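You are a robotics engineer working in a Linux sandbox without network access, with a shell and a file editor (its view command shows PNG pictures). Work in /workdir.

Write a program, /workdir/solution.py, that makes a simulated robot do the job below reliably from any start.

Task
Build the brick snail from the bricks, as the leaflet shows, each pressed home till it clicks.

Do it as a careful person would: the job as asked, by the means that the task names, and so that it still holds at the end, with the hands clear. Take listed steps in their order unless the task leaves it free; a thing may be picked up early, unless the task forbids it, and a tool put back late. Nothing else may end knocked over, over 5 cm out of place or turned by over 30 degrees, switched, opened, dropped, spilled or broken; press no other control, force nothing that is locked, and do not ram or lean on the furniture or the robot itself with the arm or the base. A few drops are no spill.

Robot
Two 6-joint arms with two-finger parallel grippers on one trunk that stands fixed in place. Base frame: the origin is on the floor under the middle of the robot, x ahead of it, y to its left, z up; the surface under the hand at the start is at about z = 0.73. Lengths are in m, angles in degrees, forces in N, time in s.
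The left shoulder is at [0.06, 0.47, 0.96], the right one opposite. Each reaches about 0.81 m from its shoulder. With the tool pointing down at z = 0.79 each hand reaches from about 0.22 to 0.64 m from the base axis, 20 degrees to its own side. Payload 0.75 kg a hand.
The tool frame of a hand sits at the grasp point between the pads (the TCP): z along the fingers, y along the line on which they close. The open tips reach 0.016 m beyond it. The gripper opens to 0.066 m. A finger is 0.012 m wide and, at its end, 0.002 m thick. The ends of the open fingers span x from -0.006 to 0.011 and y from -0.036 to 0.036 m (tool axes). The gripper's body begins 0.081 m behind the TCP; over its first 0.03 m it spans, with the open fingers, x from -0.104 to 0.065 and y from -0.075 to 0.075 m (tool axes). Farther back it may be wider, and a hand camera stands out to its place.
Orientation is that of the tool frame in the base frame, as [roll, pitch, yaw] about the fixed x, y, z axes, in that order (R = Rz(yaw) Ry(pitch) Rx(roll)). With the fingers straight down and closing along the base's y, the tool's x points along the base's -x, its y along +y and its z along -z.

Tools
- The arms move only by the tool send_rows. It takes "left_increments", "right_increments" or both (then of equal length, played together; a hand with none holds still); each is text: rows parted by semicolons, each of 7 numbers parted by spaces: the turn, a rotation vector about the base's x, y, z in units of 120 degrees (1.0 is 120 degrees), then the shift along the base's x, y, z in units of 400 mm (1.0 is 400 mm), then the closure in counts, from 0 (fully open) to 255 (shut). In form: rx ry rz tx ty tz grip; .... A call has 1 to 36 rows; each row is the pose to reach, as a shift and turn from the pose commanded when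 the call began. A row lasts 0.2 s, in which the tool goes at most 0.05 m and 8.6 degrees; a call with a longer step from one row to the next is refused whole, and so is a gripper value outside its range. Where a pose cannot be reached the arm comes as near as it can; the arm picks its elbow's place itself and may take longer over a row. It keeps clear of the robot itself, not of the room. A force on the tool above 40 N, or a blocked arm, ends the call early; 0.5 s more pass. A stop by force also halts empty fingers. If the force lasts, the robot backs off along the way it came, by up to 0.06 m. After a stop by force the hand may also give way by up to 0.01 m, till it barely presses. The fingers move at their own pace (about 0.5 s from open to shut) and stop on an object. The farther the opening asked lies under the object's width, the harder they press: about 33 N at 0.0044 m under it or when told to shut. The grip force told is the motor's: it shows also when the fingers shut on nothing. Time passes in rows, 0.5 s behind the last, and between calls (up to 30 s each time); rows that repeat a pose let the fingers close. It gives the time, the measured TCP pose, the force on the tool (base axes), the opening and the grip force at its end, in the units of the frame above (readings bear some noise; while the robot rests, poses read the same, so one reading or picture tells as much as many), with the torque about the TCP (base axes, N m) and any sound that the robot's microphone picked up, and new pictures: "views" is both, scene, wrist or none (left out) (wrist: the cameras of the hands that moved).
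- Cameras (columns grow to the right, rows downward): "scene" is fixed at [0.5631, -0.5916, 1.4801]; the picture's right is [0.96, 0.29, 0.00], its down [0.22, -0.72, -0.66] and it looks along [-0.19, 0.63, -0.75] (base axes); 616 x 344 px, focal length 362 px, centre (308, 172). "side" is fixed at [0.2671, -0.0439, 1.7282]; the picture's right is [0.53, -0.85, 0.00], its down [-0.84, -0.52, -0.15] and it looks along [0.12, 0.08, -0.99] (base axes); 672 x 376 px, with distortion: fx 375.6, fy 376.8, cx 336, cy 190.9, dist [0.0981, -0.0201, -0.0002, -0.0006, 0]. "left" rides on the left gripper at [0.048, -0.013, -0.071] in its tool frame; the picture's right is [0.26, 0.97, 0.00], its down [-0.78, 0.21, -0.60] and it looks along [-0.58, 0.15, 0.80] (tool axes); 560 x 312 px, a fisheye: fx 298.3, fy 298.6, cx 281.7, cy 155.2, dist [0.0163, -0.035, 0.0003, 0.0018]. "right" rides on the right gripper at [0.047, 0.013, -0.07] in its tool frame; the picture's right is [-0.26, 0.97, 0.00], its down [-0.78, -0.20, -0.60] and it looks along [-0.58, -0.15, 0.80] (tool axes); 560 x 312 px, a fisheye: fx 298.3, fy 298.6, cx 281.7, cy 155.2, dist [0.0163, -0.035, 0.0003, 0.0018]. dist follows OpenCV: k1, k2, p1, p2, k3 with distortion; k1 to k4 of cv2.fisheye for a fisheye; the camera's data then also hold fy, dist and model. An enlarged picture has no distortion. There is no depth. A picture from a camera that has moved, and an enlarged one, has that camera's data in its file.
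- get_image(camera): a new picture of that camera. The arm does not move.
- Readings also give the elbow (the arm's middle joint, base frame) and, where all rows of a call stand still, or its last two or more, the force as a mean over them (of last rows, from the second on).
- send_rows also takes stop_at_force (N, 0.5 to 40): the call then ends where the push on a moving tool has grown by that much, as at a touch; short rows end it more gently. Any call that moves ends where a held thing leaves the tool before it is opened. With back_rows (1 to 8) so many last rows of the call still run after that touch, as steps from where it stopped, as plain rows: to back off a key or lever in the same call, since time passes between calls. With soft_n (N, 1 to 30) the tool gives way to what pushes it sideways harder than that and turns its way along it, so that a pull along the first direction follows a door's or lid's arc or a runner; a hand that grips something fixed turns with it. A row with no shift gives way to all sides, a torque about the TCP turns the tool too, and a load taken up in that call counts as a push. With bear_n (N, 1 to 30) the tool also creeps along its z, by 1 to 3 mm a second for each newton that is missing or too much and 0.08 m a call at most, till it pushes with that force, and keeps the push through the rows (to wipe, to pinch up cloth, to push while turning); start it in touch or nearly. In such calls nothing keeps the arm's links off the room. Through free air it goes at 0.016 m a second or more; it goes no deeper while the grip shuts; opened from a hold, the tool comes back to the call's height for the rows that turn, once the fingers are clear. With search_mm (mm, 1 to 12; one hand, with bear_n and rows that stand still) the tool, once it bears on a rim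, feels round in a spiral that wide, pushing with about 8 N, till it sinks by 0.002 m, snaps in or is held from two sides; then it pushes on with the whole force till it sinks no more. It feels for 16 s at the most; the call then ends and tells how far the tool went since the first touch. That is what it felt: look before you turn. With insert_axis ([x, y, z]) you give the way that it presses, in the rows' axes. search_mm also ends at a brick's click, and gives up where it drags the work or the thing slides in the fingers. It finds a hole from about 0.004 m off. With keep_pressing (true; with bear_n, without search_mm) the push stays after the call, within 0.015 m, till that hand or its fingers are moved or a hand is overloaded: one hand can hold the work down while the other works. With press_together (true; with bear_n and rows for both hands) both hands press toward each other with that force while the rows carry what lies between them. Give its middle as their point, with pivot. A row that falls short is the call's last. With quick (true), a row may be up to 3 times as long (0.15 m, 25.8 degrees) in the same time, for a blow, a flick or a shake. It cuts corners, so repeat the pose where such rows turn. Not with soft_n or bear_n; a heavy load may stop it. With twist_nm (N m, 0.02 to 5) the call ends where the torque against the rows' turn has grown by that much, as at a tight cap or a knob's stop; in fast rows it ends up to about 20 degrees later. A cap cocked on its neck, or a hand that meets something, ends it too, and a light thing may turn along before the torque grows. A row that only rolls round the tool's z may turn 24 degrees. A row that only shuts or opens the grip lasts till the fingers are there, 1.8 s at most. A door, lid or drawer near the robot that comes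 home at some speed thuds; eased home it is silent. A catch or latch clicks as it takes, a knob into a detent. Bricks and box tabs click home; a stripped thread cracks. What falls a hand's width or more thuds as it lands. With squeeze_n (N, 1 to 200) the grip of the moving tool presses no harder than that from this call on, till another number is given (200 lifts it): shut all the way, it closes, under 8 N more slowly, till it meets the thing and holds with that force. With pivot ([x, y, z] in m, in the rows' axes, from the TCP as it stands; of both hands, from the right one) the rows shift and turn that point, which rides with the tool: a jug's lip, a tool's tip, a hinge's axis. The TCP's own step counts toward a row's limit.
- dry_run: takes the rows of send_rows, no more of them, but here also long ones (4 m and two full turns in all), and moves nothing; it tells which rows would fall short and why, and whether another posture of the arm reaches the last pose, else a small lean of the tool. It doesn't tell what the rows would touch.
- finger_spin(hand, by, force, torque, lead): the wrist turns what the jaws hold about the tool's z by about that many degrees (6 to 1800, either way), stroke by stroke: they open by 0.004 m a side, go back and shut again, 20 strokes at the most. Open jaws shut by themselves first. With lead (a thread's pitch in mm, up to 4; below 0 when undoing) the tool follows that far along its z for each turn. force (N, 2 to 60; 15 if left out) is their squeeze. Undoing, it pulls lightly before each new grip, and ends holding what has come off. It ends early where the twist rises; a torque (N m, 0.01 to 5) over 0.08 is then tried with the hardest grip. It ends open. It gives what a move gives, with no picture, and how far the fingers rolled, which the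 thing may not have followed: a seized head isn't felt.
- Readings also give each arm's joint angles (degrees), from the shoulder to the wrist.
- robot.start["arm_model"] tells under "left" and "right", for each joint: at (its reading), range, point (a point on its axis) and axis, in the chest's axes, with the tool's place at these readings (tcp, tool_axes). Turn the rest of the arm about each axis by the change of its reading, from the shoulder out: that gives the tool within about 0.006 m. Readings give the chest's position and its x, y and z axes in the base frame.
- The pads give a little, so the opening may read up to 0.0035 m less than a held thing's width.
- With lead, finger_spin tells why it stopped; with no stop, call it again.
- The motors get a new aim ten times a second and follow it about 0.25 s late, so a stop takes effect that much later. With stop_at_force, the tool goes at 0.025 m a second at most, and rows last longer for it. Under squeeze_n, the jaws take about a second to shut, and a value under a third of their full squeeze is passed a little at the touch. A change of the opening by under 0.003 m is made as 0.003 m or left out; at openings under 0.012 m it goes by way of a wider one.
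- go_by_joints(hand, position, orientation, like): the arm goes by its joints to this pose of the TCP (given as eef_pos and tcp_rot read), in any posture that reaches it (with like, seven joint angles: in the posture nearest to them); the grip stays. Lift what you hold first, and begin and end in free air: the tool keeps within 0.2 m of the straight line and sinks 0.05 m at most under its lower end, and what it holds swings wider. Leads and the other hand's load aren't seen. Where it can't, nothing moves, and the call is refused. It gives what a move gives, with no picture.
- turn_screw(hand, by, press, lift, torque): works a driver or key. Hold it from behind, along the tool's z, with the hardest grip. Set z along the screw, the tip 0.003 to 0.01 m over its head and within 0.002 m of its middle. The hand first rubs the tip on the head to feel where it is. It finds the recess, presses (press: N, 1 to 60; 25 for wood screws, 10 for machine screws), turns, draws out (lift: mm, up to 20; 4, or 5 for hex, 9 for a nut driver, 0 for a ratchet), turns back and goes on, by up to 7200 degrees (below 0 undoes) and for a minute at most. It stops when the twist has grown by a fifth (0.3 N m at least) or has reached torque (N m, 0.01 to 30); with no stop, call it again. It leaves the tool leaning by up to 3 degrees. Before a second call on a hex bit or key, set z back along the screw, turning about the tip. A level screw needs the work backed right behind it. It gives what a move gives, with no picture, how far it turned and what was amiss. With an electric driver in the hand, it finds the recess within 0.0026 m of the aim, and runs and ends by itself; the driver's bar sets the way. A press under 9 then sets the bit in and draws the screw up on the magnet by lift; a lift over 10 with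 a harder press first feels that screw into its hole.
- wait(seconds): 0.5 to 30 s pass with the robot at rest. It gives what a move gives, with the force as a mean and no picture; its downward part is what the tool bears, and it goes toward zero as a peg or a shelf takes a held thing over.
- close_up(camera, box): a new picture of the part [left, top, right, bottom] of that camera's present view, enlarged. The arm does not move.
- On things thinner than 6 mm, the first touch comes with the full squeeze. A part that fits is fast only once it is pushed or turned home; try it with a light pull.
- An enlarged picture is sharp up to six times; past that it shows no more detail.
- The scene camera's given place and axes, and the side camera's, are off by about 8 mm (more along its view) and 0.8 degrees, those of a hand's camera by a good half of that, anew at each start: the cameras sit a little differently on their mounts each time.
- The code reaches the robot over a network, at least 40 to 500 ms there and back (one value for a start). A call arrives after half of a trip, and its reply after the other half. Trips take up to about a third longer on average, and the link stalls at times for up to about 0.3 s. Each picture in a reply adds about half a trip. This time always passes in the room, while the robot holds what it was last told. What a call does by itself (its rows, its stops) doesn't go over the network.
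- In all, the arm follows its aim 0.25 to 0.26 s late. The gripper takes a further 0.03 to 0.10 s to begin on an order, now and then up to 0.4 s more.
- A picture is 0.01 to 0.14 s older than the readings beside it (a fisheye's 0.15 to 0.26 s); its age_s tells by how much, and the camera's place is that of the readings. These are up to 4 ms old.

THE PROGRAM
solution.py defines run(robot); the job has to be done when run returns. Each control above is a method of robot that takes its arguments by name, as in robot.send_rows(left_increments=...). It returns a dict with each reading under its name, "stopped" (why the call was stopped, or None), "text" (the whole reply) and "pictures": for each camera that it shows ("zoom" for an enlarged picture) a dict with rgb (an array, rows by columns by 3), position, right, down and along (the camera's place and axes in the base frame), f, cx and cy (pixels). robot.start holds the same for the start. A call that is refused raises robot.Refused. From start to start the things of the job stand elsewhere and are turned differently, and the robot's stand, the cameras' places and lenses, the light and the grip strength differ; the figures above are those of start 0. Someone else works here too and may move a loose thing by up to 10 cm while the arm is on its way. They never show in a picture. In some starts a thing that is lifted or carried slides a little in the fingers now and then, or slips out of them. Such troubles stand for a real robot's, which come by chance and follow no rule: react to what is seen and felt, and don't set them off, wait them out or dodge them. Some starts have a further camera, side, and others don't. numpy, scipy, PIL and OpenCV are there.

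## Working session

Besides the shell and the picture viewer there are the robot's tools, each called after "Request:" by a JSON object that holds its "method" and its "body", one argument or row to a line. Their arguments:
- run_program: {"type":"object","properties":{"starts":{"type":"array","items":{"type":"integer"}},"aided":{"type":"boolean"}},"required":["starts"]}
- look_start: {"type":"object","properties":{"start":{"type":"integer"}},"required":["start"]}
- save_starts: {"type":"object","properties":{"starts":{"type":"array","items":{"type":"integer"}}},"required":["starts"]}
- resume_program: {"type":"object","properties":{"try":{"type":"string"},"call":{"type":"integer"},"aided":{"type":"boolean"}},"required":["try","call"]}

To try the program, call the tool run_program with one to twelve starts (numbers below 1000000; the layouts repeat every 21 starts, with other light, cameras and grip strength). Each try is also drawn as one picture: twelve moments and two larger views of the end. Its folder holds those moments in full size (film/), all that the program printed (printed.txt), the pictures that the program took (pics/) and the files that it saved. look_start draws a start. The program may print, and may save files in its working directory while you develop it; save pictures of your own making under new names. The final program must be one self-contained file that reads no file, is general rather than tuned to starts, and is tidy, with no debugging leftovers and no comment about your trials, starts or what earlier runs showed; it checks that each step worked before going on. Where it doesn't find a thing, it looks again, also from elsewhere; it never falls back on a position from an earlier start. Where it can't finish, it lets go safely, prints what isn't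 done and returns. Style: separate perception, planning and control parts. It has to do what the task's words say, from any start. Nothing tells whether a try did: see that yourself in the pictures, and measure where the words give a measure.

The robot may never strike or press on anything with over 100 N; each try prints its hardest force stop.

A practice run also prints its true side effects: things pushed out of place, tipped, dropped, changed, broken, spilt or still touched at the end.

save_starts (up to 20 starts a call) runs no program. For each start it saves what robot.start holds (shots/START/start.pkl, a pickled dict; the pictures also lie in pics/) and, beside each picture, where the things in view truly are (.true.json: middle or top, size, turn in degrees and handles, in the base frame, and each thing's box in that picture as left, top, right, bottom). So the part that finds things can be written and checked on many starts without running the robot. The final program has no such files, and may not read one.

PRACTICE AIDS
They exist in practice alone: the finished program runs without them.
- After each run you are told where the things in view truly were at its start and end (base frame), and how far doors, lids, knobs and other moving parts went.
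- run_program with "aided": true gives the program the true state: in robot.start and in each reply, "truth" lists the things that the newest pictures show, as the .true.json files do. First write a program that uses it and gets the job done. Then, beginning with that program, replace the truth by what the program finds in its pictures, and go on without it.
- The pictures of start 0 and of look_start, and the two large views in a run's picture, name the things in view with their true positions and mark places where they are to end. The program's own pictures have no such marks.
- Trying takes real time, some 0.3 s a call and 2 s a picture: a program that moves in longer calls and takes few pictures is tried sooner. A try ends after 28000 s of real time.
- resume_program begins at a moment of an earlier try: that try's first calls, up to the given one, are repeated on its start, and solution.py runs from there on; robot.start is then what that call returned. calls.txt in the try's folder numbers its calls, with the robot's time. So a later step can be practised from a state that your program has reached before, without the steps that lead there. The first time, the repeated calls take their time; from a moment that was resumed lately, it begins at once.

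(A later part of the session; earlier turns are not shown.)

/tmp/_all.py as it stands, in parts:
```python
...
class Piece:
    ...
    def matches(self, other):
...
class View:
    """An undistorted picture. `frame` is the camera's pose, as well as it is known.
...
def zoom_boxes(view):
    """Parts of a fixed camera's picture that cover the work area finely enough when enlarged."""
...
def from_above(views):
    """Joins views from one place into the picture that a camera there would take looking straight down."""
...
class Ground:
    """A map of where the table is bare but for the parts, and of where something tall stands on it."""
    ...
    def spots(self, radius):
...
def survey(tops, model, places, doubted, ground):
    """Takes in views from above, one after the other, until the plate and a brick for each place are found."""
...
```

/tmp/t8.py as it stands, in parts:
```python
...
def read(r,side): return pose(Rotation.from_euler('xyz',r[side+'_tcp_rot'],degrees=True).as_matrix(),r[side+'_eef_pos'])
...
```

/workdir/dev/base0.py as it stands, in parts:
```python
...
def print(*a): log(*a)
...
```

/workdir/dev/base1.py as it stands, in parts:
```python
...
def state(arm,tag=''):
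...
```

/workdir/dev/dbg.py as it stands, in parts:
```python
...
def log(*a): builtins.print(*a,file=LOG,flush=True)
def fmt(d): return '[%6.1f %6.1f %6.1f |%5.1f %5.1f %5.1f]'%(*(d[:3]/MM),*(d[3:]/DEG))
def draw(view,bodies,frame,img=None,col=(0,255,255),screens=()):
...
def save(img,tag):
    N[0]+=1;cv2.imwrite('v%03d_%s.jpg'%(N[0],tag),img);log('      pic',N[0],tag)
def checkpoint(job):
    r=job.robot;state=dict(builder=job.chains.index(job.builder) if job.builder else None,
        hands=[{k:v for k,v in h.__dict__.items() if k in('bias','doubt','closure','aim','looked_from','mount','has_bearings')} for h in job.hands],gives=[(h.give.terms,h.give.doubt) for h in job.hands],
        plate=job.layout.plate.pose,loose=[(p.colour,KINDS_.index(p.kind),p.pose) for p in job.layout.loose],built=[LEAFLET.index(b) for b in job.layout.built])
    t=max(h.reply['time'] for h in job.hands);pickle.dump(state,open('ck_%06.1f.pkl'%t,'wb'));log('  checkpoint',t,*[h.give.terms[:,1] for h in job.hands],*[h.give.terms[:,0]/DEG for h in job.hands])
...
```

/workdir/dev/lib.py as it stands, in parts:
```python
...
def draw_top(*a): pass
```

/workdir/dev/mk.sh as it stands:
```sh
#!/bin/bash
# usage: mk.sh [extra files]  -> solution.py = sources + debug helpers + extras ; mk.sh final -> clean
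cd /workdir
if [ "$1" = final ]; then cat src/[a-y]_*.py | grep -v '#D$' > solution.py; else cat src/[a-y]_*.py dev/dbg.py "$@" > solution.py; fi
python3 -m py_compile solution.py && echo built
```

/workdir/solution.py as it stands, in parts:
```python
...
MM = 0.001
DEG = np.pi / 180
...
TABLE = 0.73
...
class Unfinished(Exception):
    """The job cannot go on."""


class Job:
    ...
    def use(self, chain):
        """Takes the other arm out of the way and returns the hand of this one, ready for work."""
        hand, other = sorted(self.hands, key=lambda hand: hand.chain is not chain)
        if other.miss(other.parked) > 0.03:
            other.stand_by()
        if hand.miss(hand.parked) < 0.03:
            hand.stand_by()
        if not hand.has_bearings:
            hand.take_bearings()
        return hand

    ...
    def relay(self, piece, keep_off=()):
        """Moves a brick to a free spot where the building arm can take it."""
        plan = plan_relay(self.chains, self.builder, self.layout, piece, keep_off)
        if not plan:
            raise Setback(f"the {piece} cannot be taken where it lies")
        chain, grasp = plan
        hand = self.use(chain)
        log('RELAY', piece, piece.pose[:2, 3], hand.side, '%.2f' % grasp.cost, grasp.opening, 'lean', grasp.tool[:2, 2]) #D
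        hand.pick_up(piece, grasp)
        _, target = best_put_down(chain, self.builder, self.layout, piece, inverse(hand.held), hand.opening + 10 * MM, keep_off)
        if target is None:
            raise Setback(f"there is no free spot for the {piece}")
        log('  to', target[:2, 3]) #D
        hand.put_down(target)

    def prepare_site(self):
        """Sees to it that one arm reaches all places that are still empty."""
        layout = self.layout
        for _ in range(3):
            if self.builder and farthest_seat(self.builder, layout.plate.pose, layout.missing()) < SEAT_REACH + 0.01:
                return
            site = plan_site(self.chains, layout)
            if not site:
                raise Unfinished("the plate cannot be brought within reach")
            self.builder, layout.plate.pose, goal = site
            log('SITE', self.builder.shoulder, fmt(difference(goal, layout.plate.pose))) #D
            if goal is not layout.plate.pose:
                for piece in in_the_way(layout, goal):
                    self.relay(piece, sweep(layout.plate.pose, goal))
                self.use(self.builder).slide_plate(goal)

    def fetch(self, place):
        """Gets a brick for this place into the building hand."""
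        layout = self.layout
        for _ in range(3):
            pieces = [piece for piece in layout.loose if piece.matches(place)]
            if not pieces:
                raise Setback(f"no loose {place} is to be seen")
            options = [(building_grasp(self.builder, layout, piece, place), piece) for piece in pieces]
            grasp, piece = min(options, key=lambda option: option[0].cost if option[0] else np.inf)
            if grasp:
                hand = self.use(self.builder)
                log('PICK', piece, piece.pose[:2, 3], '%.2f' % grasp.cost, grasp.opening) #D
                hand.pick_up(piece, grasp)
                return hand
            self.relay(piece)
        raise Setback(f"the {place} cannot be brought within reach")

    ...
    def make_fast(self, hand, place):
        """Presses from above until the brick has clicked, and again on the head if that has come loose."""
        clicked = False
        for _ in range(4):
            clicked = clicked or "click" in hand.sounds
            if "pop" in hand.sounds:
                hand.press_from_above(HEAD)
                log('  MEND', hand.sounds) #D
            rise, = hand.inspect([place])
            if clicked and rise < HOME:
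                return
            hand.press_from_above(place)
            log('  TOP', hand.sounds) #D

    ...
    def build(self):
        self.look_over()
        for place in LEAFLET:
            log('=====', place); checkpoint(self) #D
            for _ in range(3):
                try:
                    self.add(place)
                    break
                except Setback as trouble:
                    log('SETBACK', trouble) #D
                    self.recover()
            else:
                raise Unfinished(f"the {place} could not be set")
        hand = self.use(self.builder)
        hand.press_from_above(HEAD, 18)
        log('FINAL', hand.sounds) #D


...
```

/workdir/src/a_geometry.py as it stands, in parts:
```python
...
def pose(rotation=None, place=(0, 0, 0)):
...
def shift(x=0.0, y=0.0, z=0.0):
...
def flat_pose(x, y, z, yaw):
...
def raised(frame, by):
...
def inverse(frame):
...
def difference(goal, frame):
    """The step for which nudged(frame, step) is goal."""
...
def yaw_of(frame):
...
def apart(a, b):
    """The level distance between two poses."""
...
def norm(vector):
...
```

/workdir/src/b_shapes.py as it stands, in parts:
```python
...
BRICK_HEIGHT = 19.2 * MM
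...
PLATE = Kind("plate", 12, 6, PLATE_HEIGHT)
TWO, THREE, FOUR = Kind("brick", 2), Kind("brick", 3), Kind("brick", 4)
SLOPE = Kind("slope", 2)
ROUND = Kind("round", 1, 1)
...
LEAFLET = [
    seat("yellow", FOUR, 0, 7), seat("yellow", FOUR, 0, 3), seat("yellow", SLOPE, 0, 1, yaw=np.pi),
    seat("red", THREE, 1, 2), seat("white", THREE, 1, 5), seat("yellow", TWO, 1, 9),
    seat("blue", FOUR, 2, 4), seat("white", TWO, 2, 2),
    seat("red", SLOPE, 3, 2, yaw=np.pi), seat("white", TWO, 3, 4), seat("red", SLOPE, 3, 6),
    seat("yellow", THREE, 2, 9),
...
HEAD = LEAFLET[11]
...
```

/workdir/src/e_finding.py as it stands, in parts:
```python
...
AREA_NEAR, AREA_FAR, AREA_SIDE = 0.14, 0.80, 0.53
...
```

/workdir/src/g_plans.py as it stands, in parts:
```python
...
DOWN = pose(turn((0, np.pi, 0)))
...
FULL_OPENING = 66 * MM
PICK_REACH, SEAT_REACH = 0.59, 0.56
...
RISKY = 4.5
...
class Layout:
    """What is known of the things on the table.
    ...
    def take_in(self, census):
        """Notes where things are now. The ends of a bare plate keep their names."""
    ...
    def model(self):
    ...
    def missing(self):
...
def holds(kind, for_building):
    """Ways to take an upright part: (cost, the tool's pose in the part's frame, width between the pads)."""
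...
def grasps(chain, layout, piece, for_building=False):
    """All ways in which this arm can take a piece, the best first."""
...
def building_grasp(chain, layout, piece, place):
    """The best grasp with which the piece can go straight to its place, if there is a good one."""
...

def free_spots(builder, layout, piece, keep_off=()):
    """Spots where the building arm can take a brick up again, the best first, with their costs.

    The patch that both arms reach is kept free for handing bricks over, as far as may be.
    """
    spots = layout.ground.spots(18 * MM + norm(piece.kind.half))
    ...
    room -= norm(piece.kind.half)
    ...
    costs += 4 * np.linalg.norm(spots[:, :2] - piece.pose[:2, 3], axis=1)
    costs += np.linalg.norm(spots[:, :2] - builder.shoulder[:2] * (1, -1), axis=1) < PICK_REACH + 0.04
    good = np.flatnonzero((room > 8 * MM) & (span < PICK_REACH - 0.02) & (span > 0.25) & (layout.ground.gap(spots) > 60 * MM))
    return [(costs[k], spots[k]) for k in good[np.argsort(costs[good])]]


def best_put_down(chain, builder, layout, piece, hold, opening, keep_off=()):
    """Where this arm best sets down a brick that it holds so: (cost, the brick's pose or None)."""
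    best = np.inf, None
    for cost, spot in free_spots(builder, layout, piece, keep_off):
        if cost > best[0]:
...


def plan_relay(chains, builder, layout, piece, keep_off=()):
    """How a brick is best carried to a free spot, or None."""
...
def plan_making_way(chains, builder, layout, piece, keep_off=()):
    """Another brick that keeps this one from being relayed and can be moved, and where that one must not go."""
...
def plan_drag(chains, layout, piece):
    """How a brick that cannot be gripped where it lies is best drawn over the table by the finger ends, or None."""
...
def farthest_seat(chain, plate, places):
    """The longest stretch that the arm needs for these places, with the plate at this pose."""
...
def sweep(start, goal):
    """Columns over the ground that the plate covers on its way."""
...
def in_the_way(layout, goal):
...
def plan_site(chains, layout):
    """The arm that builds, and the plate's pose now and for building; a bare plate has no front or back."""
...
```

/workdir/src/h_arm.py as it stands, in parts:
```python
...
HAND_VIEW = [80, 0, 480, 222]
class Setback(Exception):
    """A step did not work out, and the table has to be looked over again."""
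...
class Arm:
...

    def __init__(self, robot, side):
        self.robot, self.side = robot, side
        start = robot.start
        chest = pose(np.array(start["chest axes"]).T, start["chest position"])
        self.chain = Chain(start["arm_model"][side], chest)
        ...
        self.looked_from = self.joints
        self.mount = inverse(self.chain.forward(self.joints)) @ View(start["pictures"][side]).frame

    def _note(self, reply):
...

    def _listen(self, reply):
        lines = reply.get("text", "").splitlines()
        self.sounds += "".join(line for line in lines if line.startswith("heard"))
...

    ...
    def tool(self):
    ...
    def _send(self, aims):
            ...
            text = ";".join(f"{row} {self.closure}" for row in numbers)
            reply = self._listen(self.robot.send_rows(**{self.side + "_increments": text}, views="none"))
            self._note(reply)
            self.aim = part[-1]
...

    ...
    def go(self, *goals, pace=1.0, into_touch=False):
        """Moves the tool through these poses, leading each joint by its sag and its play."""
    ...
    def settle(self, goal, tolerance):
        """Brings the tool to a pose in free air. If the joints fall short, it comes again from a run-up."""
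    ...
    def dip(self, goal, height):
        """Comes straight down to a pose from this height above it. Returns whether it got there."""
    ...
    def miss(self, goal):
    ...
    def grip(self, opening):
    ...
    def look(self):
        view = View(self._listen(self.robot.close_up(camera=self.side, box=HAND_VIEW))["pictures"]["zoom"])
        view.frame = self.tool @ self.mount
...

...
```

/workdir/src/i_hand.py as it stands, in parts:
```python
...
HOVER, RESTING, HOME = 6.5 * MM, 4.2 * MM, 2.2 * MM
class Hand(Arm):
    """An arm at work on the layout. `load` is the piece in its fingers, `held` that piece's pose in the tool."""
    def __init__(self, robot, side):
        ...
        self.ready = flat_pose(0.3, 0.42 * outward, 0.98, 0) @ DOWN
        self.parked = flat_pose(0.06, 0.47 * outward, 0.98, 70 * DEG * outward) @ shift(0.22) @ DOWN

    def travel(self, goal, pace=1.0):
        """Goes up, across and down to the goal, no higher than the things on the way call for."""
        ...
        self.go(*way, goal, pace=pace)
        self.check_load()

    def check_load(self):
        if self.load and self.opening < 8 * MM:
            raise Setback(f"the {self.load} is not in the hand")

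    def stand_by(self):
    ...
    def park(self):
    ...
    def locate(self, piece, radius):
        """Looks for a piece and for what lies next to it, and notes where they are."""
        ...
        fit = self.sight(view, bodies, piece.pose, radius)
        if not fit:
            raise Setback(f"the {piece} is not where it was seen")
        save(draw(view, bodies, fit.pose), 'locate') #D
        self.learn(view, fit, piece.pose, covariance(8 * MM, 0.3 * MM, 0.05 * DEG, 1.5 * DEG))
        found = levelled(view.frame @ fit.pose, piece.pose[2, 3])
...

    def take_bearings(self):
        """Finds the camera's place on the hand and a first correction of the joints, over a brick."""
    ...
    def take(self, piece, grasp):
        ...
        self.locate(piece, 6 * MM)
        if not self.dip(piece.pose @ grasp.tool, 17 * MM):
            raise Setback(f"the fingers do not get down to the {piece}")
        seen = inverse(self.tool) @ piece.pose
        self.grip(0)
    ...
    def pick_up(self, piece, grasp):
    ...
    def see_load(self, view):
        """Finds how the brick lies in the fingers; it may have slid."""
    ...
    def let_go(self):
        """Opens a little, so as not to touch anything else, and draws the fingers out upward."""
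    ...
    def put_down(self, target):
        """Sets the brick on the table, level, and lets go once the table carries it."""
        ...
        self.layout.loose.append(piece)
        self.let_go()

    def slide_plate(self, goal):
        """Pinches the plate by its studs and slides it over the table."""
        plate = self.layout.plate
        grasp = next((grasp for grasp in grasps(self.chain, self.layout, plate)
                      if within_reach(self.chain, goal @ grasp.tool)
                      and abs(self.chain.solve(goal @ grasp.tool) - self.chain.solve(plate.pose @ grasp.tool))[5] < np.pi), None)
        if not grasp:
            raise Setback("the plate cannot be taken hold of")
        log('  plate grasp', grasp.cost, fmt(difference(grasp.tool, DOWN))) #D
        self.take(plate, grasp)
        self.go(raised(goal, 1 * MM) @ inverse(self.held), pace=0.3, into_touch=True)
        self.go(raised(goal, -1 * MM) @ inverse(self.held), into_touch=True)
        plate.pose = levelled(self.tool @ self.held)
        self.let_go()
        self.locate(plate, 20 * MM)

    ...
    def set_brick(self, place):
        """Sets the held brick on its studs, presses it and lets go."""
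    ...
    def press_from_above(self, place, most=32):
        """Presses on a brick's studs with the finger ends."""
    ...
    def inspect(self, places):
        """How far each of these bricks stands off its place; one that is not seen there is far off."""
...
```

```bash
cd /workdir && python3 - <<'E'
p='src/g_plans.py';s=open(p).read()
s=s.replace('''def free_spots(builder, layout, piece, keep_off=()):
    """Spots where the building arm can take a brick up again, the best first, with their costs.

    The patch that both arms reach is kept free for handing bricks over, as far as may be.
''','''def free_spots(chain, builder, layout, piece, keep_off=()):
    """Spots where the building arm can take a brick up again, the best first, with their costs.

    The building arm itself keeps the patch that both arms reach free, as far as it can.
''')
s=s.replace("    costs += np.linalg.norm(spots[:, :2] - builder.shoulder[:2] * (1, -1), axis=1) < PICK_REACH + 0.04\n","    if chain is builder:\n        costs += 0.7 * (np.linalg.norm(spots[:, :2] - builder.shoulder[:2] * (1, -1), axis=1) < PICK_REACH + 0.04)\n")
s=s.replace("in free_spots(builder, layout, piece, keep_off):","in free_spots(chain, builder, layout, piece, keep_off):")
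open(p,'w').write(s)

p='src/h_arm.py';s=open(p).read()
s=s.replace('''            reply = self._listen(self.robot.send_rows(**{self.side + "_increments": text}, views="none"))
''','''            reply = self._call(self.robot.send_rows, **{self.side + "_increments": text}, views="none")
''')
s=s.replace('''    def _listen(self, reply):
        lines''','''    def _call(self, control, **arguments):
        """Uses one of the robot's controls and notes what was heard meanwhile."""
        try:
            reply = control(**arguments)
        except self.robot.Refused as refusal:
            raise Setback(f"a call was refused: {refusal}") from None
        lines''')
s=s.replace('''View(self._listen(self.robot.close_up(camera=self.side, box=HAND_VIEW))["pictures"]["zoom"])''','''View(self._call(self.robot.close_up, camera=self.side, box=HAND_VIEW)["pictures"]["zoom"])''')
open(p,'w').write(s)

p='src/i_hand.py';s=open(p).read()
s=s.replace('''    def __init__(self, robot, side):
        super().__init__(robot, side)
        self.layout = self.load = self.held = self.held_score = None
''','''    def __init__(self, robot, side, layout):
        super().__init__(robot, side)
        self.layout, self.load, self.held, self.held_score = layout, None, None, None
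''')
s=s.replace('''        self.parked = flat_pose(0.06, 0.47 * outward, 0.98, 70 * DEG * outward) @ shift(0.22) @ DOWN
''','''        self.parked = self._post(70 * DEG * outward, 0.22, 0.98)
        self.lookouts = [self._post(-inward * DEG * outward, span, 0.92)
                         for inward, span in ((20, 0.22), (58, 0.27), (62, 0.47), (36, 0.45), (12, 0.45))]

    def _post(self, bearing, span, height):
        return flat_pose(*self.chain.shoulder[:2], height, bearing) @ shift(span) @ DOWN
''')
s=s.replace('''        if not fit:
            raise Setback(f"the {piece} is not where it was seen")
''','''        if not fit:
            self.layout.doubted.append(piece.pose)
            raise Setback(f"the {piece} is not where it was seen")
''')
s=s.replace('''        if not self.dip(piece.pose @ grasp.tool, 17 * MM):
            raise Setback(f"the fingers do not get down to the {piece}")
''','''        self.layout.foiled.append(piece.pose @ grasp.tool)
        if not self.dip(piece.pose @ grasp.tool, 17 * MM):
            raise Setback(f"the fingers do not get down to the {piece}")
''')
s=s.replace('''        self.check_load()
        self.see_load(self.look())

''','''        self.check_load()
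        self.see_load(self.look())
        self.layout.foiled.pop()

''')
s=s.replace('''        self.let_go()
        self.locate(plate, 20 * MM)

''','''        self.let_go()
        self.locate(plate, 20 * MM)
        self.layout.foiled.pop()

    def drag(self, piece, touch, move):
        """Rests the shut fingers lightly on a brick and draws it over the table."""
        self.grip(FULL_OPENING)
        self.travel(raised(piece.pose @ touch, 45 * MM))
        self.locate(piece, 28 * MM)
        self.grip(0)
        self.settle(raised(piece.pose @ touch, 12 * MM), 2 * MM)
        pressed = raised(piece.pose @ touch, -3 * MM)
        self.go(pressed, pace=0.3, into_touch=True)
        self.go(shift(*move) @ pressed, pace=0.2, into_touch=True)
        self.go(raised(self.tool, 30 * MM), pace=0.5)

''')
open(p,'w').write(s)
E
cat > src/k_job.py <<'E'


# ======================================================================================
# Control: the job.
# ======================================================================================

TRIES_PER_BRICK = 6


class Unfinished(Exception):
    """The job cannot go on."""


class Job:
    def __init__(self, robot):
        self.robot, self.layout = robot, Layout()
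        self.hands = [Hand(robot, side, self.layout) for side in ("left", "right")]
        self.chains = [hand.chain for hand in self.hands]
        pictures = robot.start["pictures"]
        self.zooms = {camera: zoom_boxes(View(pictures[camera])) for camera in ("side", "scene") if camera in pictures}
        self.builder = None
        self.unsure = set()

    def use(self, chain):
        """Takes the other arm out of the way and returns the hand of this one, ready for work."""
        hand, other = sorted(self.hands, key=lambda hand: hand.chain is not chain)
        if other.miss(other.parked) > 0.03:
            other.stand_by()
        if hand.miss(hand.parked) < 0.03:
            hand.stand_by()
        if not hand.has_bearings:
            hand.take_bearings()
        return hand

    def overviews(self):
        """Views from above: first those of the fixed cameras, then those of the hands from several places."""
        for hand in self.hands:
            hand.park()
        for camera, boxes in self.zooms.items():
            yield from_above([View(self.robot.close_up(camera=camera, box=box)["pictures"]["zoom"]) for box in boxes])
        for hand in self.hands:
            hand.stand_by()
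            hand.grip(FULL_OPENING)
            for lookout in hand.lookouts:
                hand.go(lookout)
                yield from_above([hand.look()])
            hand.park()

    def look_over(self):
        layout = self.layout
        census = survey(self.overviews(), layout.model(), layout.missing(), layout.doubted, layout.ground)
        if not census:
            raise Setback("the plate is not to be seen")
        layout.take_in(census)
        draw_plan(self) #D

    def relay(self, piece, keep_off=()):
        """Brings a brick a step nearer to lying where the building arm can take it."""
        plans = self.chains, self.builder, self.layout, piece, keep_off
        relay = plan_relay(*plans)
        if relay:
            return self.carry(piece, relay, keep_off)
        graspable = any(grasp.cost < RISKY for chain in self.chains for grasp in grasps(chain, self.layout, piece))
        drag = None if graspable else plan_drag(self.chains, self.layout, piece)
        if drag:
            log('DRAG', piece, piece.pose[:2, 3], drag.move, 'lean', drag.tool[:2, 2]) #D
            self.use(drag.chain).drag(piece, drag.tool, drag.move)
            return self.look_over()
        way = plan_making_way(*plans)
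        if not way:
            raise Setback(f"the {piece} cannot be taken where it lies")
        log('WAY') #D
        return self.relay(*way)

    def carry(self, piece, relay, keep_off):
        hand = self.use(relay.chain)
        log('RELAY', piece, piece.pose[:2, 3], hand.side, '%.2f' % relay.grasp.cost, relay.grasp.opening, 'lean', relay.grasp.tool[:2, 2]) #D
        hand.pick_up(piece, relay.grasp)
        hand.put_down(self.free_pose(hand, keep_off, otherwise=relay.target))

    def free_pose(self, hand, keep_off=(), otherwise=None):
        """Where a hand best puts down the brick that it holds."""
        _, target = best_put_down(hand.chain, self.builder, self.layout, hand.load, inverse(hand.held),
                                  hand.opening + 10 * MM, keep_off)
        log('  to', None if target is None else target[:2, 3]) #D
        return otherwise if target is None else target

    def prepare_site(self):
        """Sees to it that one arm reaches all places that are still empty."""
        layout = self.layout
        for _ in range(8):
            if self.builder and farthest_seat(self.builder, layout.plate.pose, layout.missing()) < SEAT_REACH + 0.01:
                return
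            site = plan_site(self.chains, layout)
            if not site:
                raise Setback("the plate cannot be brought within reach")
            self.builder, layout.plate.pose, goal = site
            log('SITE', self.builder.shoulder, fmt(difference(goal, layout.plate.pose))) #D
            if goal is not layout.plate.pose:
                obstacles = in_the_way(layout, goal)
                if obstacles:
                    self.relay(obstacles[0], sweep(layout.plate.pose, goal))
                else:
                    self.use(self.builder).slide_plate(goal)

    def fetch(self, place):
        """Gets a brick for this place into the building hand."""
        layout = self.layout
        for _ in range(5):
            pieces = [piece for piece in layout.loose if piece.matches(place)]
            if not pieces:
                raise Setback(f"no loose {place} is to be seen")
            options = [(building_grasp(self.builder, layout, piece, place), piece) for piece in pieces]
            grasp, piece = min(options, key=lambda option: (option[0].cost if option[0] else np.inf,
                                                           apart(option[1].pose, shift(*self.builder.shoulder))))
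            if grasp:
                hand = self.use(self.builder)
                log('PICK', piece, piece.pose[:2, 3], '%.2f' % grasp.cost, grasp.opening) #D
                hand.pick_up(piece, grasp)
                return hand
            self.relay(piece)
        raise Setback(f"the {place} cannot be brought within reach")

    def add(self, place):
        self.prepare_site()
        hand = self.fetch(place)
        hand.set_brick(place)
        self.layout.built.append(place)
        self.unsure.add(place)
        self.make_fast(hand, place)

    def make_fast(self, hand, place):
        """Presses from above until the brick has clicked, and again on the head if that has come loose."""
        clicked = False
        for _ in range(4):
            clicked = clicked or "click" in hand.sounds
            if "pop" in hand.sounds:
                hand.press_from_above(HEAD)
                log('  MEND', hand.sounds) #D
            rise, = hand.inspect([place])
            if clicked and rise < HOME:
                self.unsure.discard(place)
                return
            hand.press_from_above(place)
            log('  TOP', hand.sounds) #D

    def free_hands(self):
        """Puts down what a hand still holds, on a free spot or else where it came from."""
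        for hand in self.hands:
            if hand.load and hand.opening > 8 * MM and hand.load.kind is not PLATE:
                hand.go(raised(hand.tool, 15 * MM), pace=0.4)
                hand.put_down(self.free_pose(hand, otherwise=hand.load.pose))
            elif hand.load:
                hand.let_go()

    def build(self):
        tries, lost = dict.fromkeys(LEAFLET, 0), True
        while self.layout.missing():
            place = self.layout.missing()[0]
            tries[place] += 1
            if tries[place] > TRIES_PER_BRICK:
                raise Unfinished(f"the {place} could not be set")
            try:
                if lost:
                    self.free_hands()
                    self.look_over()
                lost = False
                log('=====', place); checkpoint(self) #D
                self.add(place)
            except Setback as trouble:
                log('SETBACK', trouble) #D
                print(f"Setback with the {place}: {trouble}.")
                lost = True
        hand = self.use(self.builder)
        hand.press_from_above(HEAD, 18)
        log('FINAL', hand.sounds) #D

    def withdraw(self):
        for step in [self.free_hands] + [hand.stand_by for hand in self.hands]:
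            try:
                step()
            except Setback as trouble:
                print(f"Setback in withdrawing: {trouble}.")

    def report(self):
        for place in self.layout.missing():
            print(f"Not done: the {place} of layer {round(place.pose[2, 3] / BRICK_HEIGHT) + 1} is not set.")
        for place in self.unsure:
            print(f"Not sure: the {place} is set, but was not both heard and seen to go home.")
        if not self.layout.missing() and not self.unsure:
            print("The snail is built; every brick clicked and was seen in its place.")


def run(robot):
    job = Job(robot)
    try:
        job.build()
    except (Unfinished, Setback) as trouble:
        print(f"Stopped: {trouble}.")
    job.withdraw()
    job.report()
E
python3 - <<'E'
p='/workdir/dev/dbg.py';s=open(p).read()
a=s.index("def checkpoint")
s=s[:a]+'''def draw_top(top,F):
    img=np.ascontiguousarray(top.rgb[...,::-1]).copy()
    for f in F: draw(top,f.kind.alone,inverse(top.frame)@f.pose,img)
    save(img,'top')
def draw_plan(job): log('  LOOSE',[(str(p),np.round(p.pose[:2,3],3).tolist()) for p in job.layout.loose],job.layout.plate.pose[:2,3],yaw_of(job.layout.plate.pose)/DEG)
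def checkpoint(job):
    r=job.robot;state=dict(builder=job.chains.index(job.builder) if job.builder else None,
        hands=[{k:v for k,v in h.__dict__.items() if k in('bias','doubt','closure','aim','looked_from','mount','has_bearings')} for h in job.hands],gives=[(h.give.terms,h.give.doubt) for h in job.hands],
        plate=job.layout.plate.pose,loose=[(p.colour,KINDS_.index(p.kind),p.pose) for p in job.layout.loose],built=[LEAFLET.index(b) for b in job.layout.built],zooms=job.zooms,
        ground={k:(v.astype(np.float16) if v.dtype!=bool else v) for k,v in job.layout.ground.__dict__.items() if k!='grid'})
    t=max(h.reply['time'] for h in job.hands);pickle.dump(state,open('ck_%06.1f.pkl'%t,'wb'));log('  checkpoint',t)
KINDS_=[TWO,THREE,FOUR,SLOPE,ROUND,PLATE]
def restore(robot,path):
    now=robot.start
    class R:
        start=pickle.load(open('/workdir/shots/0/start.pkl','rb'))
    job=Job(R);job.robot=robot;state=pickle.load(open(path,'rb'));job.zooms=state['zooms']
    for k,(h,d) in enumerate(zip(job.hands,state['hands'])):
        h.__dict__.update(d);h.robot=robot;h._note(now);h.give.terms,h.give.doubt=state['gives'][k]
    job.builder=None if state['builder'] is None else job.chains[state['builder']]
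    L=job.layout;L.plate=Piece('green',PLATE,state['plate']);L.built=[LEAFLET[k] for k in state['built']]
    L.loose=[Piece(c,KINDS_[k],p) for c,k,p in state['loose']];G=L.ground=Ground.__new__(Ground)
    G.__dict__.update({k:(v.astype(np.float32) if v.dtype!=bool else v) for k,v in state['ground'].items()})
    G.grid=np.stack(np.broadcast_arrays(np.arange(AREA_NEAR,AREA_FAR,G.CELL)[:,None],np.arange(-AREA_SIDE,AREA_SIDE,G.CELL),TABLE),-1)
    return job
'''
open(p,'w').write(s)
E
dev/mk.sh; python3 dev/simplan.py 47 53 56
```

```text
built
47 5 R [-15. -30.  30.] L0.0@0 plate364 (2.2) L0.5@14 . . L0.2@10 . . L0.0@0 . . . . L0.7@19 . L0.1@0 . L0.0@0 . L0.2@10 . L0.0@0 . 14s
53 11 L [-45.  30.   0.] plate297 . R0.5@14 . R0.3@10 . . R0.5@14 . . R0.5@14 . . . R0.1@0 . . . . . 6s
56 14 L [0. 0. 0.] . R0.2@10 . R0.1@0 . . R0.1@0 . . R0.1@4 . . L0.9@19 . R0.0@0 . DRAGR[-16. -89.]@25 R0.5@14 . R0.5@14 . L0.5@10 . L2.3@30 . 13s
```

Request:
{"method": "run_program", "body": {
  "starts": [0,1,3,4,6,10]
}}

```text
start 0: the program ran to its end; ended at 1606 s after 821 calls; force stops 0; side effects: snail on the floor; picture: runs/028_start0/film.png
truly, at the start (base frame, m): green base plate middle [0.526, -0.086, 0.735], turned -90.0 degrees; yellow two-by-two sloped brick middle [0.374, -0.221, 0.742], turned 52.0 degrees; yellow two-by-four brick middle [0.514, 0.12, 0.742], turned 5.0 degrees; yellow two-by-four brick middle [0.453, -0.264, 0.742], turned 176.0 degrees; red two-by-three brick middle [0.534, 0.247, 0.742], turned 137.0 degrees; white two-by-three brick middle [0.438, -0.324, 0.742], turned -167.0 degrees; yellow two-by-two brick middle [0.401, 0.247, 0.742], turned -29.0 degrees; white two-by-two brick middle [0.35, -0.019, 0.742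], turned 149.0 degrees; blue two-by-four brick middle [0.63, -0.118, 0.742], turned 132.0 degrees; red two-by-two sloped brick middle [0.42, 0.108, 0.742], turned -55.0 degrees; white two-by-two brick middle [0.401, -0.11, 0.742], turned -165.0 degrees; red two-by-two sloped brick middle [0.444, 0.343, 0.742], turned 46.0 degrees; yellow two-by-three brick middle [0.704, 0.254, 0.742], turned 5.0 degrees; black round brick middle [0.606, 0.13, 0.742], turned 20.0 degrees; black round brick middle [0.478, 0.046, 0.742], turned 173.0 degrees; sticker middle [0.481, 0.425, 0.805], turned -90.0 degrees
truly, at the end (base frame, m): green base plate middle [0.41, -0.114, 0.735], turned -72.0 degrees; yellow two-by-two sloped brick middle [0.391, -0.053, 0.748], turned 108.0 degrees; yellow two-by-four brick middle [0.405, -0.099, 0.748], turned -72.0 degrees; yellow two-by-four brick middle [0.424, -0.16, 0.748], turned -72.0 degrees; red two-by-three brick middle [0.398, -0.076, 0.767], turned 108.0 degrees; white two-by-three brick middle [0.412, -0.122, 0.767], turned -72.0 degrees; yellow two-by-two brick middle [0.429, -0.175, 0.767], turned 17.0 degrees; white two-by-two brick middle [0.395, -0.069, 0.786], turned -163.0 degrees; blue two-by-four brick middle [0.41, -0.114, 0.786], turned -72.0 degrees; red two-by-two sloped brick middle [0.395, -0.069, 0.806], turned 107.0 degrees; white two-by-two brick middle [0.405, -0.099, 0.806], turned -72.0 degrees; red two-by-two sloped brick middle [0.415, -0.13, 0.806], turned -72.0 degrees; yellow two-by-three brick middle [0.432, -0.184, 0.787], turned -73.0 degrees; black round brick middle [0.443, -0.199, 0.806], turned -46.0 degrees; black round brick middle [0.753, -0.732, 0.008], turned 116.0 degrees; sticker middle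 [0.481, 0.425, 0.805], turned -90.0 degrees
truly, parts that move: gift box front wall turns from 90 (shut) to 0 (open) degrees: 0 at the start, 0 to 0 on the way, 0 at the end
Setback with the yellow 2x2 brick: the yellow 2x2 brick is not where it was seen.
Setback with the yellow 2x3 brick: the fingers do not get down to the yellow 2x3 brick.
Setback with the black round: the fingers do not get down to the black round.
Setback with the black round: the green 2x12 plate is not where it was seen.
Stopped: the green 2x12 plate is not where it was seen.
Not sure: the black round is set, but was not both heard and seen to go home.
Not sure: the black round is set, but was not both heard and seen to go home.

start 1: the program ran to its end; ended at 3897 s after 1910 calls; force stops 1, the hardest at 41 N; side effects: none; picture: runs/028_start1/film.png
truly, at the start (base frame, m): green base plate middle [0.568, -0.123, 0.735], turned 92.0 degrees; yellow two-by-two sloped brick middle [0.662, -0.291, 0.742], turned 77.0 degrees; yellow two-by-four brick middle [0.668, -0.082, 0.742], turned -105.0 degrees; yellow two-by-four brick middle [0.43, -0.187, 0.742], turned 171.0 degrees; red two-by-three brick middle [0.489, 0.082, 0.742], turned -102.0 degrees; white two-by-three brick middle [0.362, -0.398, 0.742], turned -130.0 degrees; yellow two-by-two brick middle [0.405, 0.152, 0.742], turned -26.0 degrees; white two-by-two brick middle [0.466, -0.08, 0.742], turned 76.0 degrees; blue two-by-four brick middle [0.504, -0.38, 0.742], turned -96.0 degrees; red two-by-two sloped brick middle [0.593, -0.261, 0.742], turned 100.0 degrees; white two-by-two brick middle [0.66, -0.364, 0.742], turned 121.0 degrees; red two-by-two sloped brick middle [0.676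, 0.225, 0.742], turned -43.0 degrees; yellow two-by-three brick middle [0.394, -0.093, 0.742], turned 119.0 degrees; black round brick middle [0.526, 0.19, 0.742], turned 80.0 degrees; black round brick middle [0.466, 0.019, 0.742], turned -179.0 degrees
truly, at the end (base frame, m): green base plate middle [0.501, -0.205, 0.735], turned 95.0 degrees; yellow two-by-two sloped brick middle [0.495, -0.141, 0.748], turned 95.0 degrees; yellow two-by-four brick middle [0.499, -0.189, 0.748], turned -85.0 degrees; yellow two-by-four brick middle [0.505, -0.253, 0.748], turned -85.0 degrees; red two-by-three brick middle [0.497, -0.165, 0.767], turned -85.0 degrees; white two-by-three brick middle [0.501, -0.213, 0.767], turned -85.0 degrees; yellow two-by-two brick middle [0.507, -0.269, 0.767], turned 5.0 degrees; white two-by-two brick middle [0.417, -0.158, 0.746], turned -131.0 degrees; blue two-by-four brick middle [0.501, -0.205, 0.787], turned -85.0 degrees; red two-by-two sloped brick middle [0.396, -0.26, 0.742], turned 41.0 degrees; white two-by-two brick middle [0.659, -0.365, 0.742], turned 121.0 degrees; red two-by-two sloped brick middle [0.676, 0.225, 0.742], turned -43.0 degrees; yellow two-by-three brick middle [0.394, -0.093, 0.742], turned 119.0 degrees; black round brick middle [0.526, 0.19, 0.742], turned 80.0 degrees; black round brick middle [0.466, 0.019, 0.742], turned -179.0 degrees; gift box right front ear middle [0.377, 0.52, 0.731], turned to -0.0 degrees (shut 90.0, open 0.0)
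truly, parts that move: gift box right front ear turns from 90 (shut) to 0 (open) degrees: -0 at the start, -0 to -0 on the way, -0 at the end; gift box front wall turns from 90 (shut) to 0 (open) degrees: 0 at the start, 0 to 0 on the way, 0 at the end
Setback with the yellow 2x4 brick: the right arm was stopped: stopped in row 12 (right hand): the held thing left the tool; the commanded pose is now the measured one.
Setback with the yellow 2x2 slope: the fingers do not get down to the yellow 2x2 slope.
Setback with the yellow 2x2 slope: the fingers do not get down to the yellow 2x2 slope.
Setback with the red 2x3 brick: the fingers do not get down to the red 2x3 brick.
Setback with the red 2x3 brick: the red 2x3 brick is not where it was seen.
Setback with the white 2x3 brick: the white 2x3 brick does not find its studs.
Setback with the white 2x3 brick: the fingers do not get down to the white 2x2 brick.
Setback with the white 2x2 brick: the white 2x2 brick does not find its studs.
Setback with the white 2x2 brick: the fingers do not get down to the white 2x2 brick.
Setback with the white 2x2 brick: the right arm was stopped: it cannot reach that far.
Setback with the white 2x2 brick: the right arm was stopped: it cannot reach that far.
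Setback with the white 2x2 brick: the fingers do not get down to the white 2x2 brick.
Setback with the white 2x2 brick: the fingers do not get down to the white 2x2 brick.
Stopped: the white 2x2 brick could not be set.
Not done: the white 2x2 brick of layer 3 is not set.
Not done: the red 2x2 slope of layer 4 is not set.
Not done: the white 2x2 brick of layer 4 is not set.
Not done: the red 2x2 slope of layer 4 is not set.
Not done: the yellow 2x3 brick of layer 3 is not set.
Not done: the black round of layer 4 is not set.
Not done: the black round of layer 4 is not set.
Not sure: the yellow 2x4 brick is set, but was not both heard and seen to go home.

start 3: the program ran to its end; ended at 1361 s after 770 calls; force stops 0; side effects: none; picture: runs/028_start3/film.png
truly, at the start (base frame, m): green base plate middle [0.522, 0.095, 0.735], turned -103.0 degrees; yellow two-by-two sloped brick middle [0.446, -0.209, 0.742], turned 150.0 degrees; yellow two-by-four brick middle [0.305, 0.237, 0.742], turned -2.0 degrees; yellow two-by-four brick middle [0.288, -0.066, 0.742], turned -57.0 degrees; red two-by-three brick middle [0.312, 0.176, 0.742], turned -71.0 degrees; white two-by-three brick middle [0.261, -0.212, 0.742], turned 31.0 degrees; yellow two-by-two brick middle [0.612, 0.256, 0.742], turned -157.0 degrees; white two-by-two brick middle [0.443, 0.289, 0.742], turned 110.0 degrees; blue two-by-four brick middle [0.364, -0.168, 0.742], turned -161.0 degrees; red two-by-two sloped brick middle [0.507, -0.285, 0.742], turned 68.0 degrees; white two-by-two brick middle [0.404, -0.066, 0.742], turned -26.0 degrees; red two-by-two sloped brick middle [0.309, 0.293, 0.742], turned -166.0 degrees; yellow two-by-three brick middle [0.4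, 0.073, 0.742], turned -169.0 degrees; black round brick middle [0.361, 0.01, 0.742], turned -18.0 degrees; black round brick middle [0.26, 0.317, 0.742], turned 56.0 degrees; sticker middle [0.431, 0.475, 0.805], turned -90.0 degrees
truly, at the end (base frame, m): green base plate middle [0.462, 0.102, 0.735], turned -93.0 degrees; yellow two-by-two sloped brick middle [0.459, 0.038, 0.748], turned -93.0 degrees; yellow two-by-four brick middle [0.465, 0.15, 0.748], turned -93.0 degrees; yellow two-by-four brick middle [0.461, 0.086, 0.748], turned -93.0 degrees; red two-by-three brick middle [0.46, 0.062, 0.767], turned -93.0 degrees; white two-by-three brick middle [0.463, 0.11, 0.767], turned 87.0 degrees; yellow two-by-two brick middle [0.466, 0.166, 0.767], turned 87.0 degrees; white two-by-two brick middle [0.459, 0.054, 0.787], turned -3.0 degrees; blue two-by-four brick middle [0.462, 0.102, 0.787], turned -94.0 degrees; red two-by-two sloped brick middle [0.463, 0.118, 0.806], turned 86.0 degrees; white two-by-two brick middle [0.461, 0.086, 0.806], turned -94.0 degrees; red two-by-two sloped brick middle [0.459, 0.054, 0.806], turned -93.0 degrees; yellow two-by-three brick middle [0.467, 0.174, 0.786], turned 87.0 degrees; black round brick middle [0.29, 0.186, 0.738], turned 65.0 degrees; black round brick middle [0.438, 0.184, 0.748], turned 124.0 degrees; sticker middle [0.431, 0.475, 0.805], turned -90.0 degrees
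truly, parts that move: gift box right front ear turns from 90 (shut) to 0 (open) degrees: -0 at the start, -0 to -0 on the way, -0 at the end
Not sure: the black round is set, but was not both heard and seen to go home.
Not sure: the black round is set, but was not both heard and seen to go home.

start 4: the program ran to its end; ended at 309 s after 156 calls; force stops 0; side effects: snail is still touched; picture: runs/028_start4/film.png
truly, at the start (base frame, m): green base plate middle [0.376, 0.054, 0.735], turned -174.0 degrees; yellow two-by-two sloped brick middle [0.56, -0.191, 0.742], turned 169.0 degrees; yellow two-by-four brick middle [0.285, 0.218, 0.742], turned -114.0 degrees; yellow two-by-four brick middle [0.467, -0.167, 0.742], turned -63.0 degrees; red two-by-three brick middle [0.436, 0.179, 0.742], turned 162.0 degrees; white two-by-three brick middle [0.469, -0.379, 0.742], turned -157.0 degrees; yellow two-by-two brick middle [0.401, 0.256, 0.742], turned -135.0 degrees; white two-by-two brick middle [0.475, -0.057, 0.742], turned 38.0 degrees; blue two-by-four brick middle [0.528, -0.289, 0.742], turned 101.0 degrees; red two-by-two sloped brick middle [0.299, -0.051, 0.742], turned 9.0 degrees; white two-by-two brick middle [0.429, -0.317, 0.742], turned -57.0 degrees; red two-by-two sloped brick middle [0.59, 0.178, 0.742], turned -174.0 degrees; yellow two-by-three brick middle [0.537, 0.017, 0.742], turned 61.0 degrees; black round brick middle [0.357, -0.068, 0.742], turned -45.0 degrees; black round brick middle [0.389, -0.128, 0.742], turned 82.0 degrees; sticker middle [0.431, 0.375, 0.805], turned -90.0 degrees
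truly, at the end (base frame, m): green base plate middle [0.376, 0.081, 0.735], turned -174.0 degrees; yellow two-by-two sloped brick middle [0.302, -0.414, 0.969], turned -179.0 degrees; yellow two-by-four brick middle [0.328, 0.076, 0.748], turned 6.0 degrees; yellow two-by-four brick middle [0.392, 0.083, 0.748], turned -174.0 degrees; red two-by-three brick middle [0.436, 0.179, 0.742], turned 162.0 degrees; white two-by-three brick middle [0.469, -0.379, 0.742], turned -157.0 degrees; yellow two-by-two brick middle [0.401, 0.256, 0.742], turned -135.0 degrees; white two-by-two brick middle [0.475, -0.057, 0.742], turned 38.0 degrees; blue two-by-four brick middle [0.528, -0.289, 0.742], turned 101.0 degrees; red two-by-two sloped brick middle [0.299, -0.051, 0.742], turned 9.0 degrees; white two-by-two brick middle [0.429, -0.317, 0.742], turned -57.0 degrees; red two-by-two sloped brick middle [0.59, 0.178, 0.742], turned -174.0 degrees; yellow two-by-three brick middle [0.537, 0.017, 0.742], turned 61.0 degrees; black round brick middle [0.357, -0.068, 0.742], turned -45.0 degrees; black round brick middle [0.389, -0.128, 0.742], turned 82.0 degrees; sticker middle [0.431, 0.375, 0.805], turned -90.0 degrees
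truly, parts that move: gift box front wall turns from 90 (shut) to 0 (open) degrees: 0 at the start, 0 to 0 on the way, 0 at the end
Setback with the yellow 2x2 slope: the right arm was stopped: it cannot reach that far.
Setback with the yellow 2x2 slope: the right arm was stopped: it cannot reach that far.
Setback with the yellow 2x2 slope: the right arm was stopped: it cannot reach that far.
Setback with the yellow 2x2 slope: the right arm was stopped: it cannot reach that far.
Setback with the yellow 2x2 slope: the right arm was stopped: it cannot reach that far.
Setback with the yellow 2x2 slope: the right arm was stopped: it cannot reach that far.
Stopped: the yellow 2x2 slope could not be set.
Setback in withdrawing: the right arm was stopped: it cannot reach that far.
Not done: the yellow 2x2 slope of layer 1 is not set.
Not done: the red 2x3 brick of layer 2 is not set.
Not done: the white 2x3 brick of layer 2 is not set.
Not done: the yellow 2x2 brick of layer 2 is not set.
Not done: the blue 2x4 brick of layer 3 is not set.
Not done: the white 2x2 brick of layer 3 is not set.
Not done: the red 2x2 slope of layer 4 is not set.
Not done: the white 2x2 brick of layer 4 is not set.
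Not done: the red 2x2 slope of layer 4 is not set.
Not done: the yellow 2x3 brick of layer 3 is not set.
Not done: the black round of layer 4 is not set.
Not done: the black round of layer 4 is not set.

start 6: the program ran to its end; ended at 201 s after 114 calls; force stops 0; side effects: snail is still touched; picture: runs/028_start6/film.png
truly, at the start (base frame, m): green base plate middle [0.381, -0.056, 0.735], turned 100.0 degrees; yellow two-by-two sloped brick middle [0.495, -0.076, 0.742], turned 85.0 degrees; yellow two-by-four brick middle [0.544, 0.161, 0.742], turned -85.0 degrees; yellow two-by-four brick middle [0.509, -0.185, 0.742], turned 110.0 degrees; red two-by-three brick middle [0.252, 0.104, 0.742], turned 93.0 degrees; white two-by-three brick middle [0.32, -0.261, 0.742], turned 125.0 degrees; yellow two-by-two brick middle [0.286, 0.27, 0.742], turned 24.0 degrees; white two-by-two brick middle [0.368, 0.102, 0.742], turned 63.0 degrees; blue two-by-four brick middle [0.228, -0.233, 0.742], turned 34.0 degrees; red two-by-two sloped brick middle [0.39, -0.213, 0.742], turned 95.0 degrees; white two-by-two brick middle [0.251, -0.311, 0.742], turned 26.0 degrees; red two-by-two sloped brick middle [0.374, 0.164, 0.742], turned -60.0 degrees; yellow two-by-three brick middle [0.407, 0.3, 0.742], turned -5.0 degrees; black round brick middle [0.259, 0.368, 0.742], turned 141.0 degrees; black round brick middle [0.253, -0.03, 0.742], turned 122.0 degrees; sticker middle [0.381, 0.425, 0.805], turned -90.0 degrees
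truly, at the end (base frame, m): green base plate middle [0.353, -0.072, 0.735], turned 100.0 degrees; yellow two-by-two sloped brick middle [0.495, -0.076, 0.742], turned 85.0 degrees; yellow two-by-four brick middle [0.291, 0.418, 0.957], turned 2.0 degrees; yellow two-by-four brick middle [0.361, -0.119, 0.748], turned 100.0 degrees; red two-by-three brick middle [0.252, 0.104, 0.742], turned 93.0 degrees; white two-by-three brick middle [0.32, -0.261, 0.742], turned 125.0 degrees; yellow two-by-two brick middle [0.286, 0.27, 0.742], turned 24.0 degrees; white two-by-two brick middle [0.368, 0.102, 0.742], turned 63.0 degrees; blue two-by-four brick middle [0.228, -0.233, 0.742], turned 34.0 degrees; red two-by-two sloped brick middle [0.39, -0.213, 0.742], turned 95.0 degrees; white two-by-two brick middle [0.251, -0.311, 0.742], turned 26.0 degrees; red two-by-two sloped brick middle [0.374, 0.164, 0.742], turned -60.0 degrees; yellow two-by-three brick middle [0.407, 0.3, 0.742], turned -5.0 degrees; black round brick middle [0.259, 0.368, 0.742], turned 141.0 degrees; black round brick middle [0.253, -0.03, 0.742], turned 122.0 degrees; sticker middle [0.381, 0.425, 0.805], turned -90.0 degrees
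truly, parts that move: gift box front wall turns from 90 (shut) to 0 (open) degrees: 0 at the start, 0 to 0 on the way, 0 at the end
Setback with the yellow 2x4 brick: the left arm was stopped: it cannot reach that far.
Setback with the yellow 2x4 brick: the left arm was stopped: it cannot reach that far.
Setback with the yellow 2x4 brick: the left arm was stopped: it cannot reach that far.
Setback with the yellow 2x4 brick: the left arm was stopped: it cannot reach that far.
Setback with the yellow 2x4 brick: the left arm was stopped: it cannot reach that far.
Setback with the yellow 2x4 brick: the left arm was stopped: it cannot reach that far.
Stopped: the yellow 2x4 brick could not be set.
Setback in withdrawing: the left arm was stopped: it cannot reach that far.
Not done: the yellow 2x4 brick of layer 1 is not set.
Not done: the yellow 2x2 slope of layer 1 is not set.
Not done: the red 2x3 brick of layer 2 is not set.
Not done: the white 2x3 brick of layer 2 is not set.
Not done: the yellow 2x2 brick of layer 2 is not set.
Not done: the blue 2x4 brick of layer 3 is not set.
Not done: the white 2x2 brick of layer 3 is not set.
Not done: the red 2x2 slope of layer 4 is not set.
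Not done: the white 2x2 brick of layer 4 is not set.
Not done: the red 2x2 slope of layer 4 is not set.
Not done: the yellow 2x3 brick of layer 3 is not set.
Not done: the black round of layer 4 is not set.
Not done: the black round of layer 4 is not set.

start 10: the program ran to its end; ended at 2469 s after 847 calls; force stops 0; side effects: none; picture: runs/028_start10/film.png
truly, at the start (base frame, m): green base plate middle [0.36, -0.075, 0.735], turned -84.0 degrees; yellow two-by-two sloped brick middle [0.473, -0.109, 0.742], turned -15.0 degrees; yellow two-by-four brick middle [0.514, 0.079, 0.742], turned -151.0 degrees; yellow two-by-four brick middle [0.284, -0.292, 0.742], turned -48.0 degrees; red two-by-three brick middle [0.326, 0.122, 0.742], turned -169.0 degrees; white two-by-three brick middle [0.543, -0.245, 0.742], turned 129.0 degrees; yellow two-by-two brick middle [0.544, -0.029, 0.742], turned -89.0 degrees; white two-by-two brick middle [0.405, 0.321, 0.742], turned 128.0 degrees; blue two-by-four brick middle [0.401, -0.23, 0.742], turned 78.0 degrees; red two-by-two sloped brick middle [0.538, -0.118, 0.742], turned -174.0 degrees; white two-by-two brick middle [0.464, -0.277, 0.742], turned -147.0 degrees; red two-by-two sloped brick middle [0.513, 0.169, 0.742], turned -111.0 degrees; yellow two-by-three brick middle [0.339, 0.222, 0.742], turned -69.0 degrees; black round brick middle [0.396, 0.235, 0.742], turned -158.0 degrees; black round brick middle [0.49, 0.295, 0.742], turned -104.0 degrees; sticker middle [0.431, 0.425, 0.805], turned -90.0 degrees
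truly, at the end (base frame, m): green base plate middle [0.354, -0.084, 0.735], turned -84.0 degrees; yellow two-by-two sloped brick middle [0.347, -0.02, 0.748], turned 96.0 degrees; yellow two-by-four brick middle [0.353, -0.068, 0.748], turned -84.0 degrees; yellow two-by-four brick middle [0.36, -0.132, 0.748], turned 96.0 degrees; red two-by-three brick middle [0.35, -0.044, 0.767], turned -84.0 degrees; white two-by-three brick middle [0.355, -0.092, 0.767], turned -84.0 degrees; yellow two-by-two brick middle [0.361, -0.148, 0.767], turned 96.0 degrees; white two-by-two brick middle [0.352, -0.068, 0.806], turned 6.0 degrees; blue two-by-four brick middle [0.354, -0.084, 0.787], turned 96.0 degrees; red two-by-two sloped brick middle [0.349, -0.036, 0.806], turned 96.0 degrees; white two-by-two brick middle [0.349, -0.036, 0.787], turned -84.0 degrees; red two-by-two sloped brick middle [0.259, 0.045, 0.742], turned -80.0 degrees; yellow two-by-three brick middle [0.339, 0.222, 0.742], turned -69.0 degrees; black round brick middle [0.396, 0.235, 0.742], turned -158.0 degrees; black round brick middle [0.49, 0.295, 0.742], turned -104.0 degrees; sticker middle [0.431, 0.425, 0.805], turned -90.0 degrees
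truly, parts that move: gift box right front ear turns from 90 (shut) to 0 (open) degrees: -0 at the start, -0 to -0 on the way, -0 at the end
Setback with the yellow 2x4 brick: the fingers do not get down to the yellow 2x4 brick.
Setback with the yellow 2x2 brick: the fingers do not get down to the yellow 2x2 brick.
Setback with the blue 2x4 brick: the blue 2x4 brick is not where it was seen.
Setback with the red 2x2 slope: the fingers do not get down to the red 2x2 slope.
Setback with the red 2x2 slope: the red 2x2 slope is not where it was seen.
Setback with the red 2x2 slope: the red 2x2 slope is not where it was seen.
Setback with the red 2x2 slope: the red 2x2 slope is not where it was seen.
Setback with the red 2x2 slope: the red 2x2 slope is not where it was seen.
Setback with the red 2x2 slope: the red 2x2 slope is not where it was seen.
Setback with the red 2x2 slope: the red 2x2 slope is not where it was seen.
Stopped: the red 2x2 slope could not be set.
Not done: the red 2x2 slope of layer 4 is not set.
Not done: the yellow 2x3 brick of layer 3 is not set.
Not done: the black round of layer 4 is not set.
Not done: the black round of layer 4 is not set.
```

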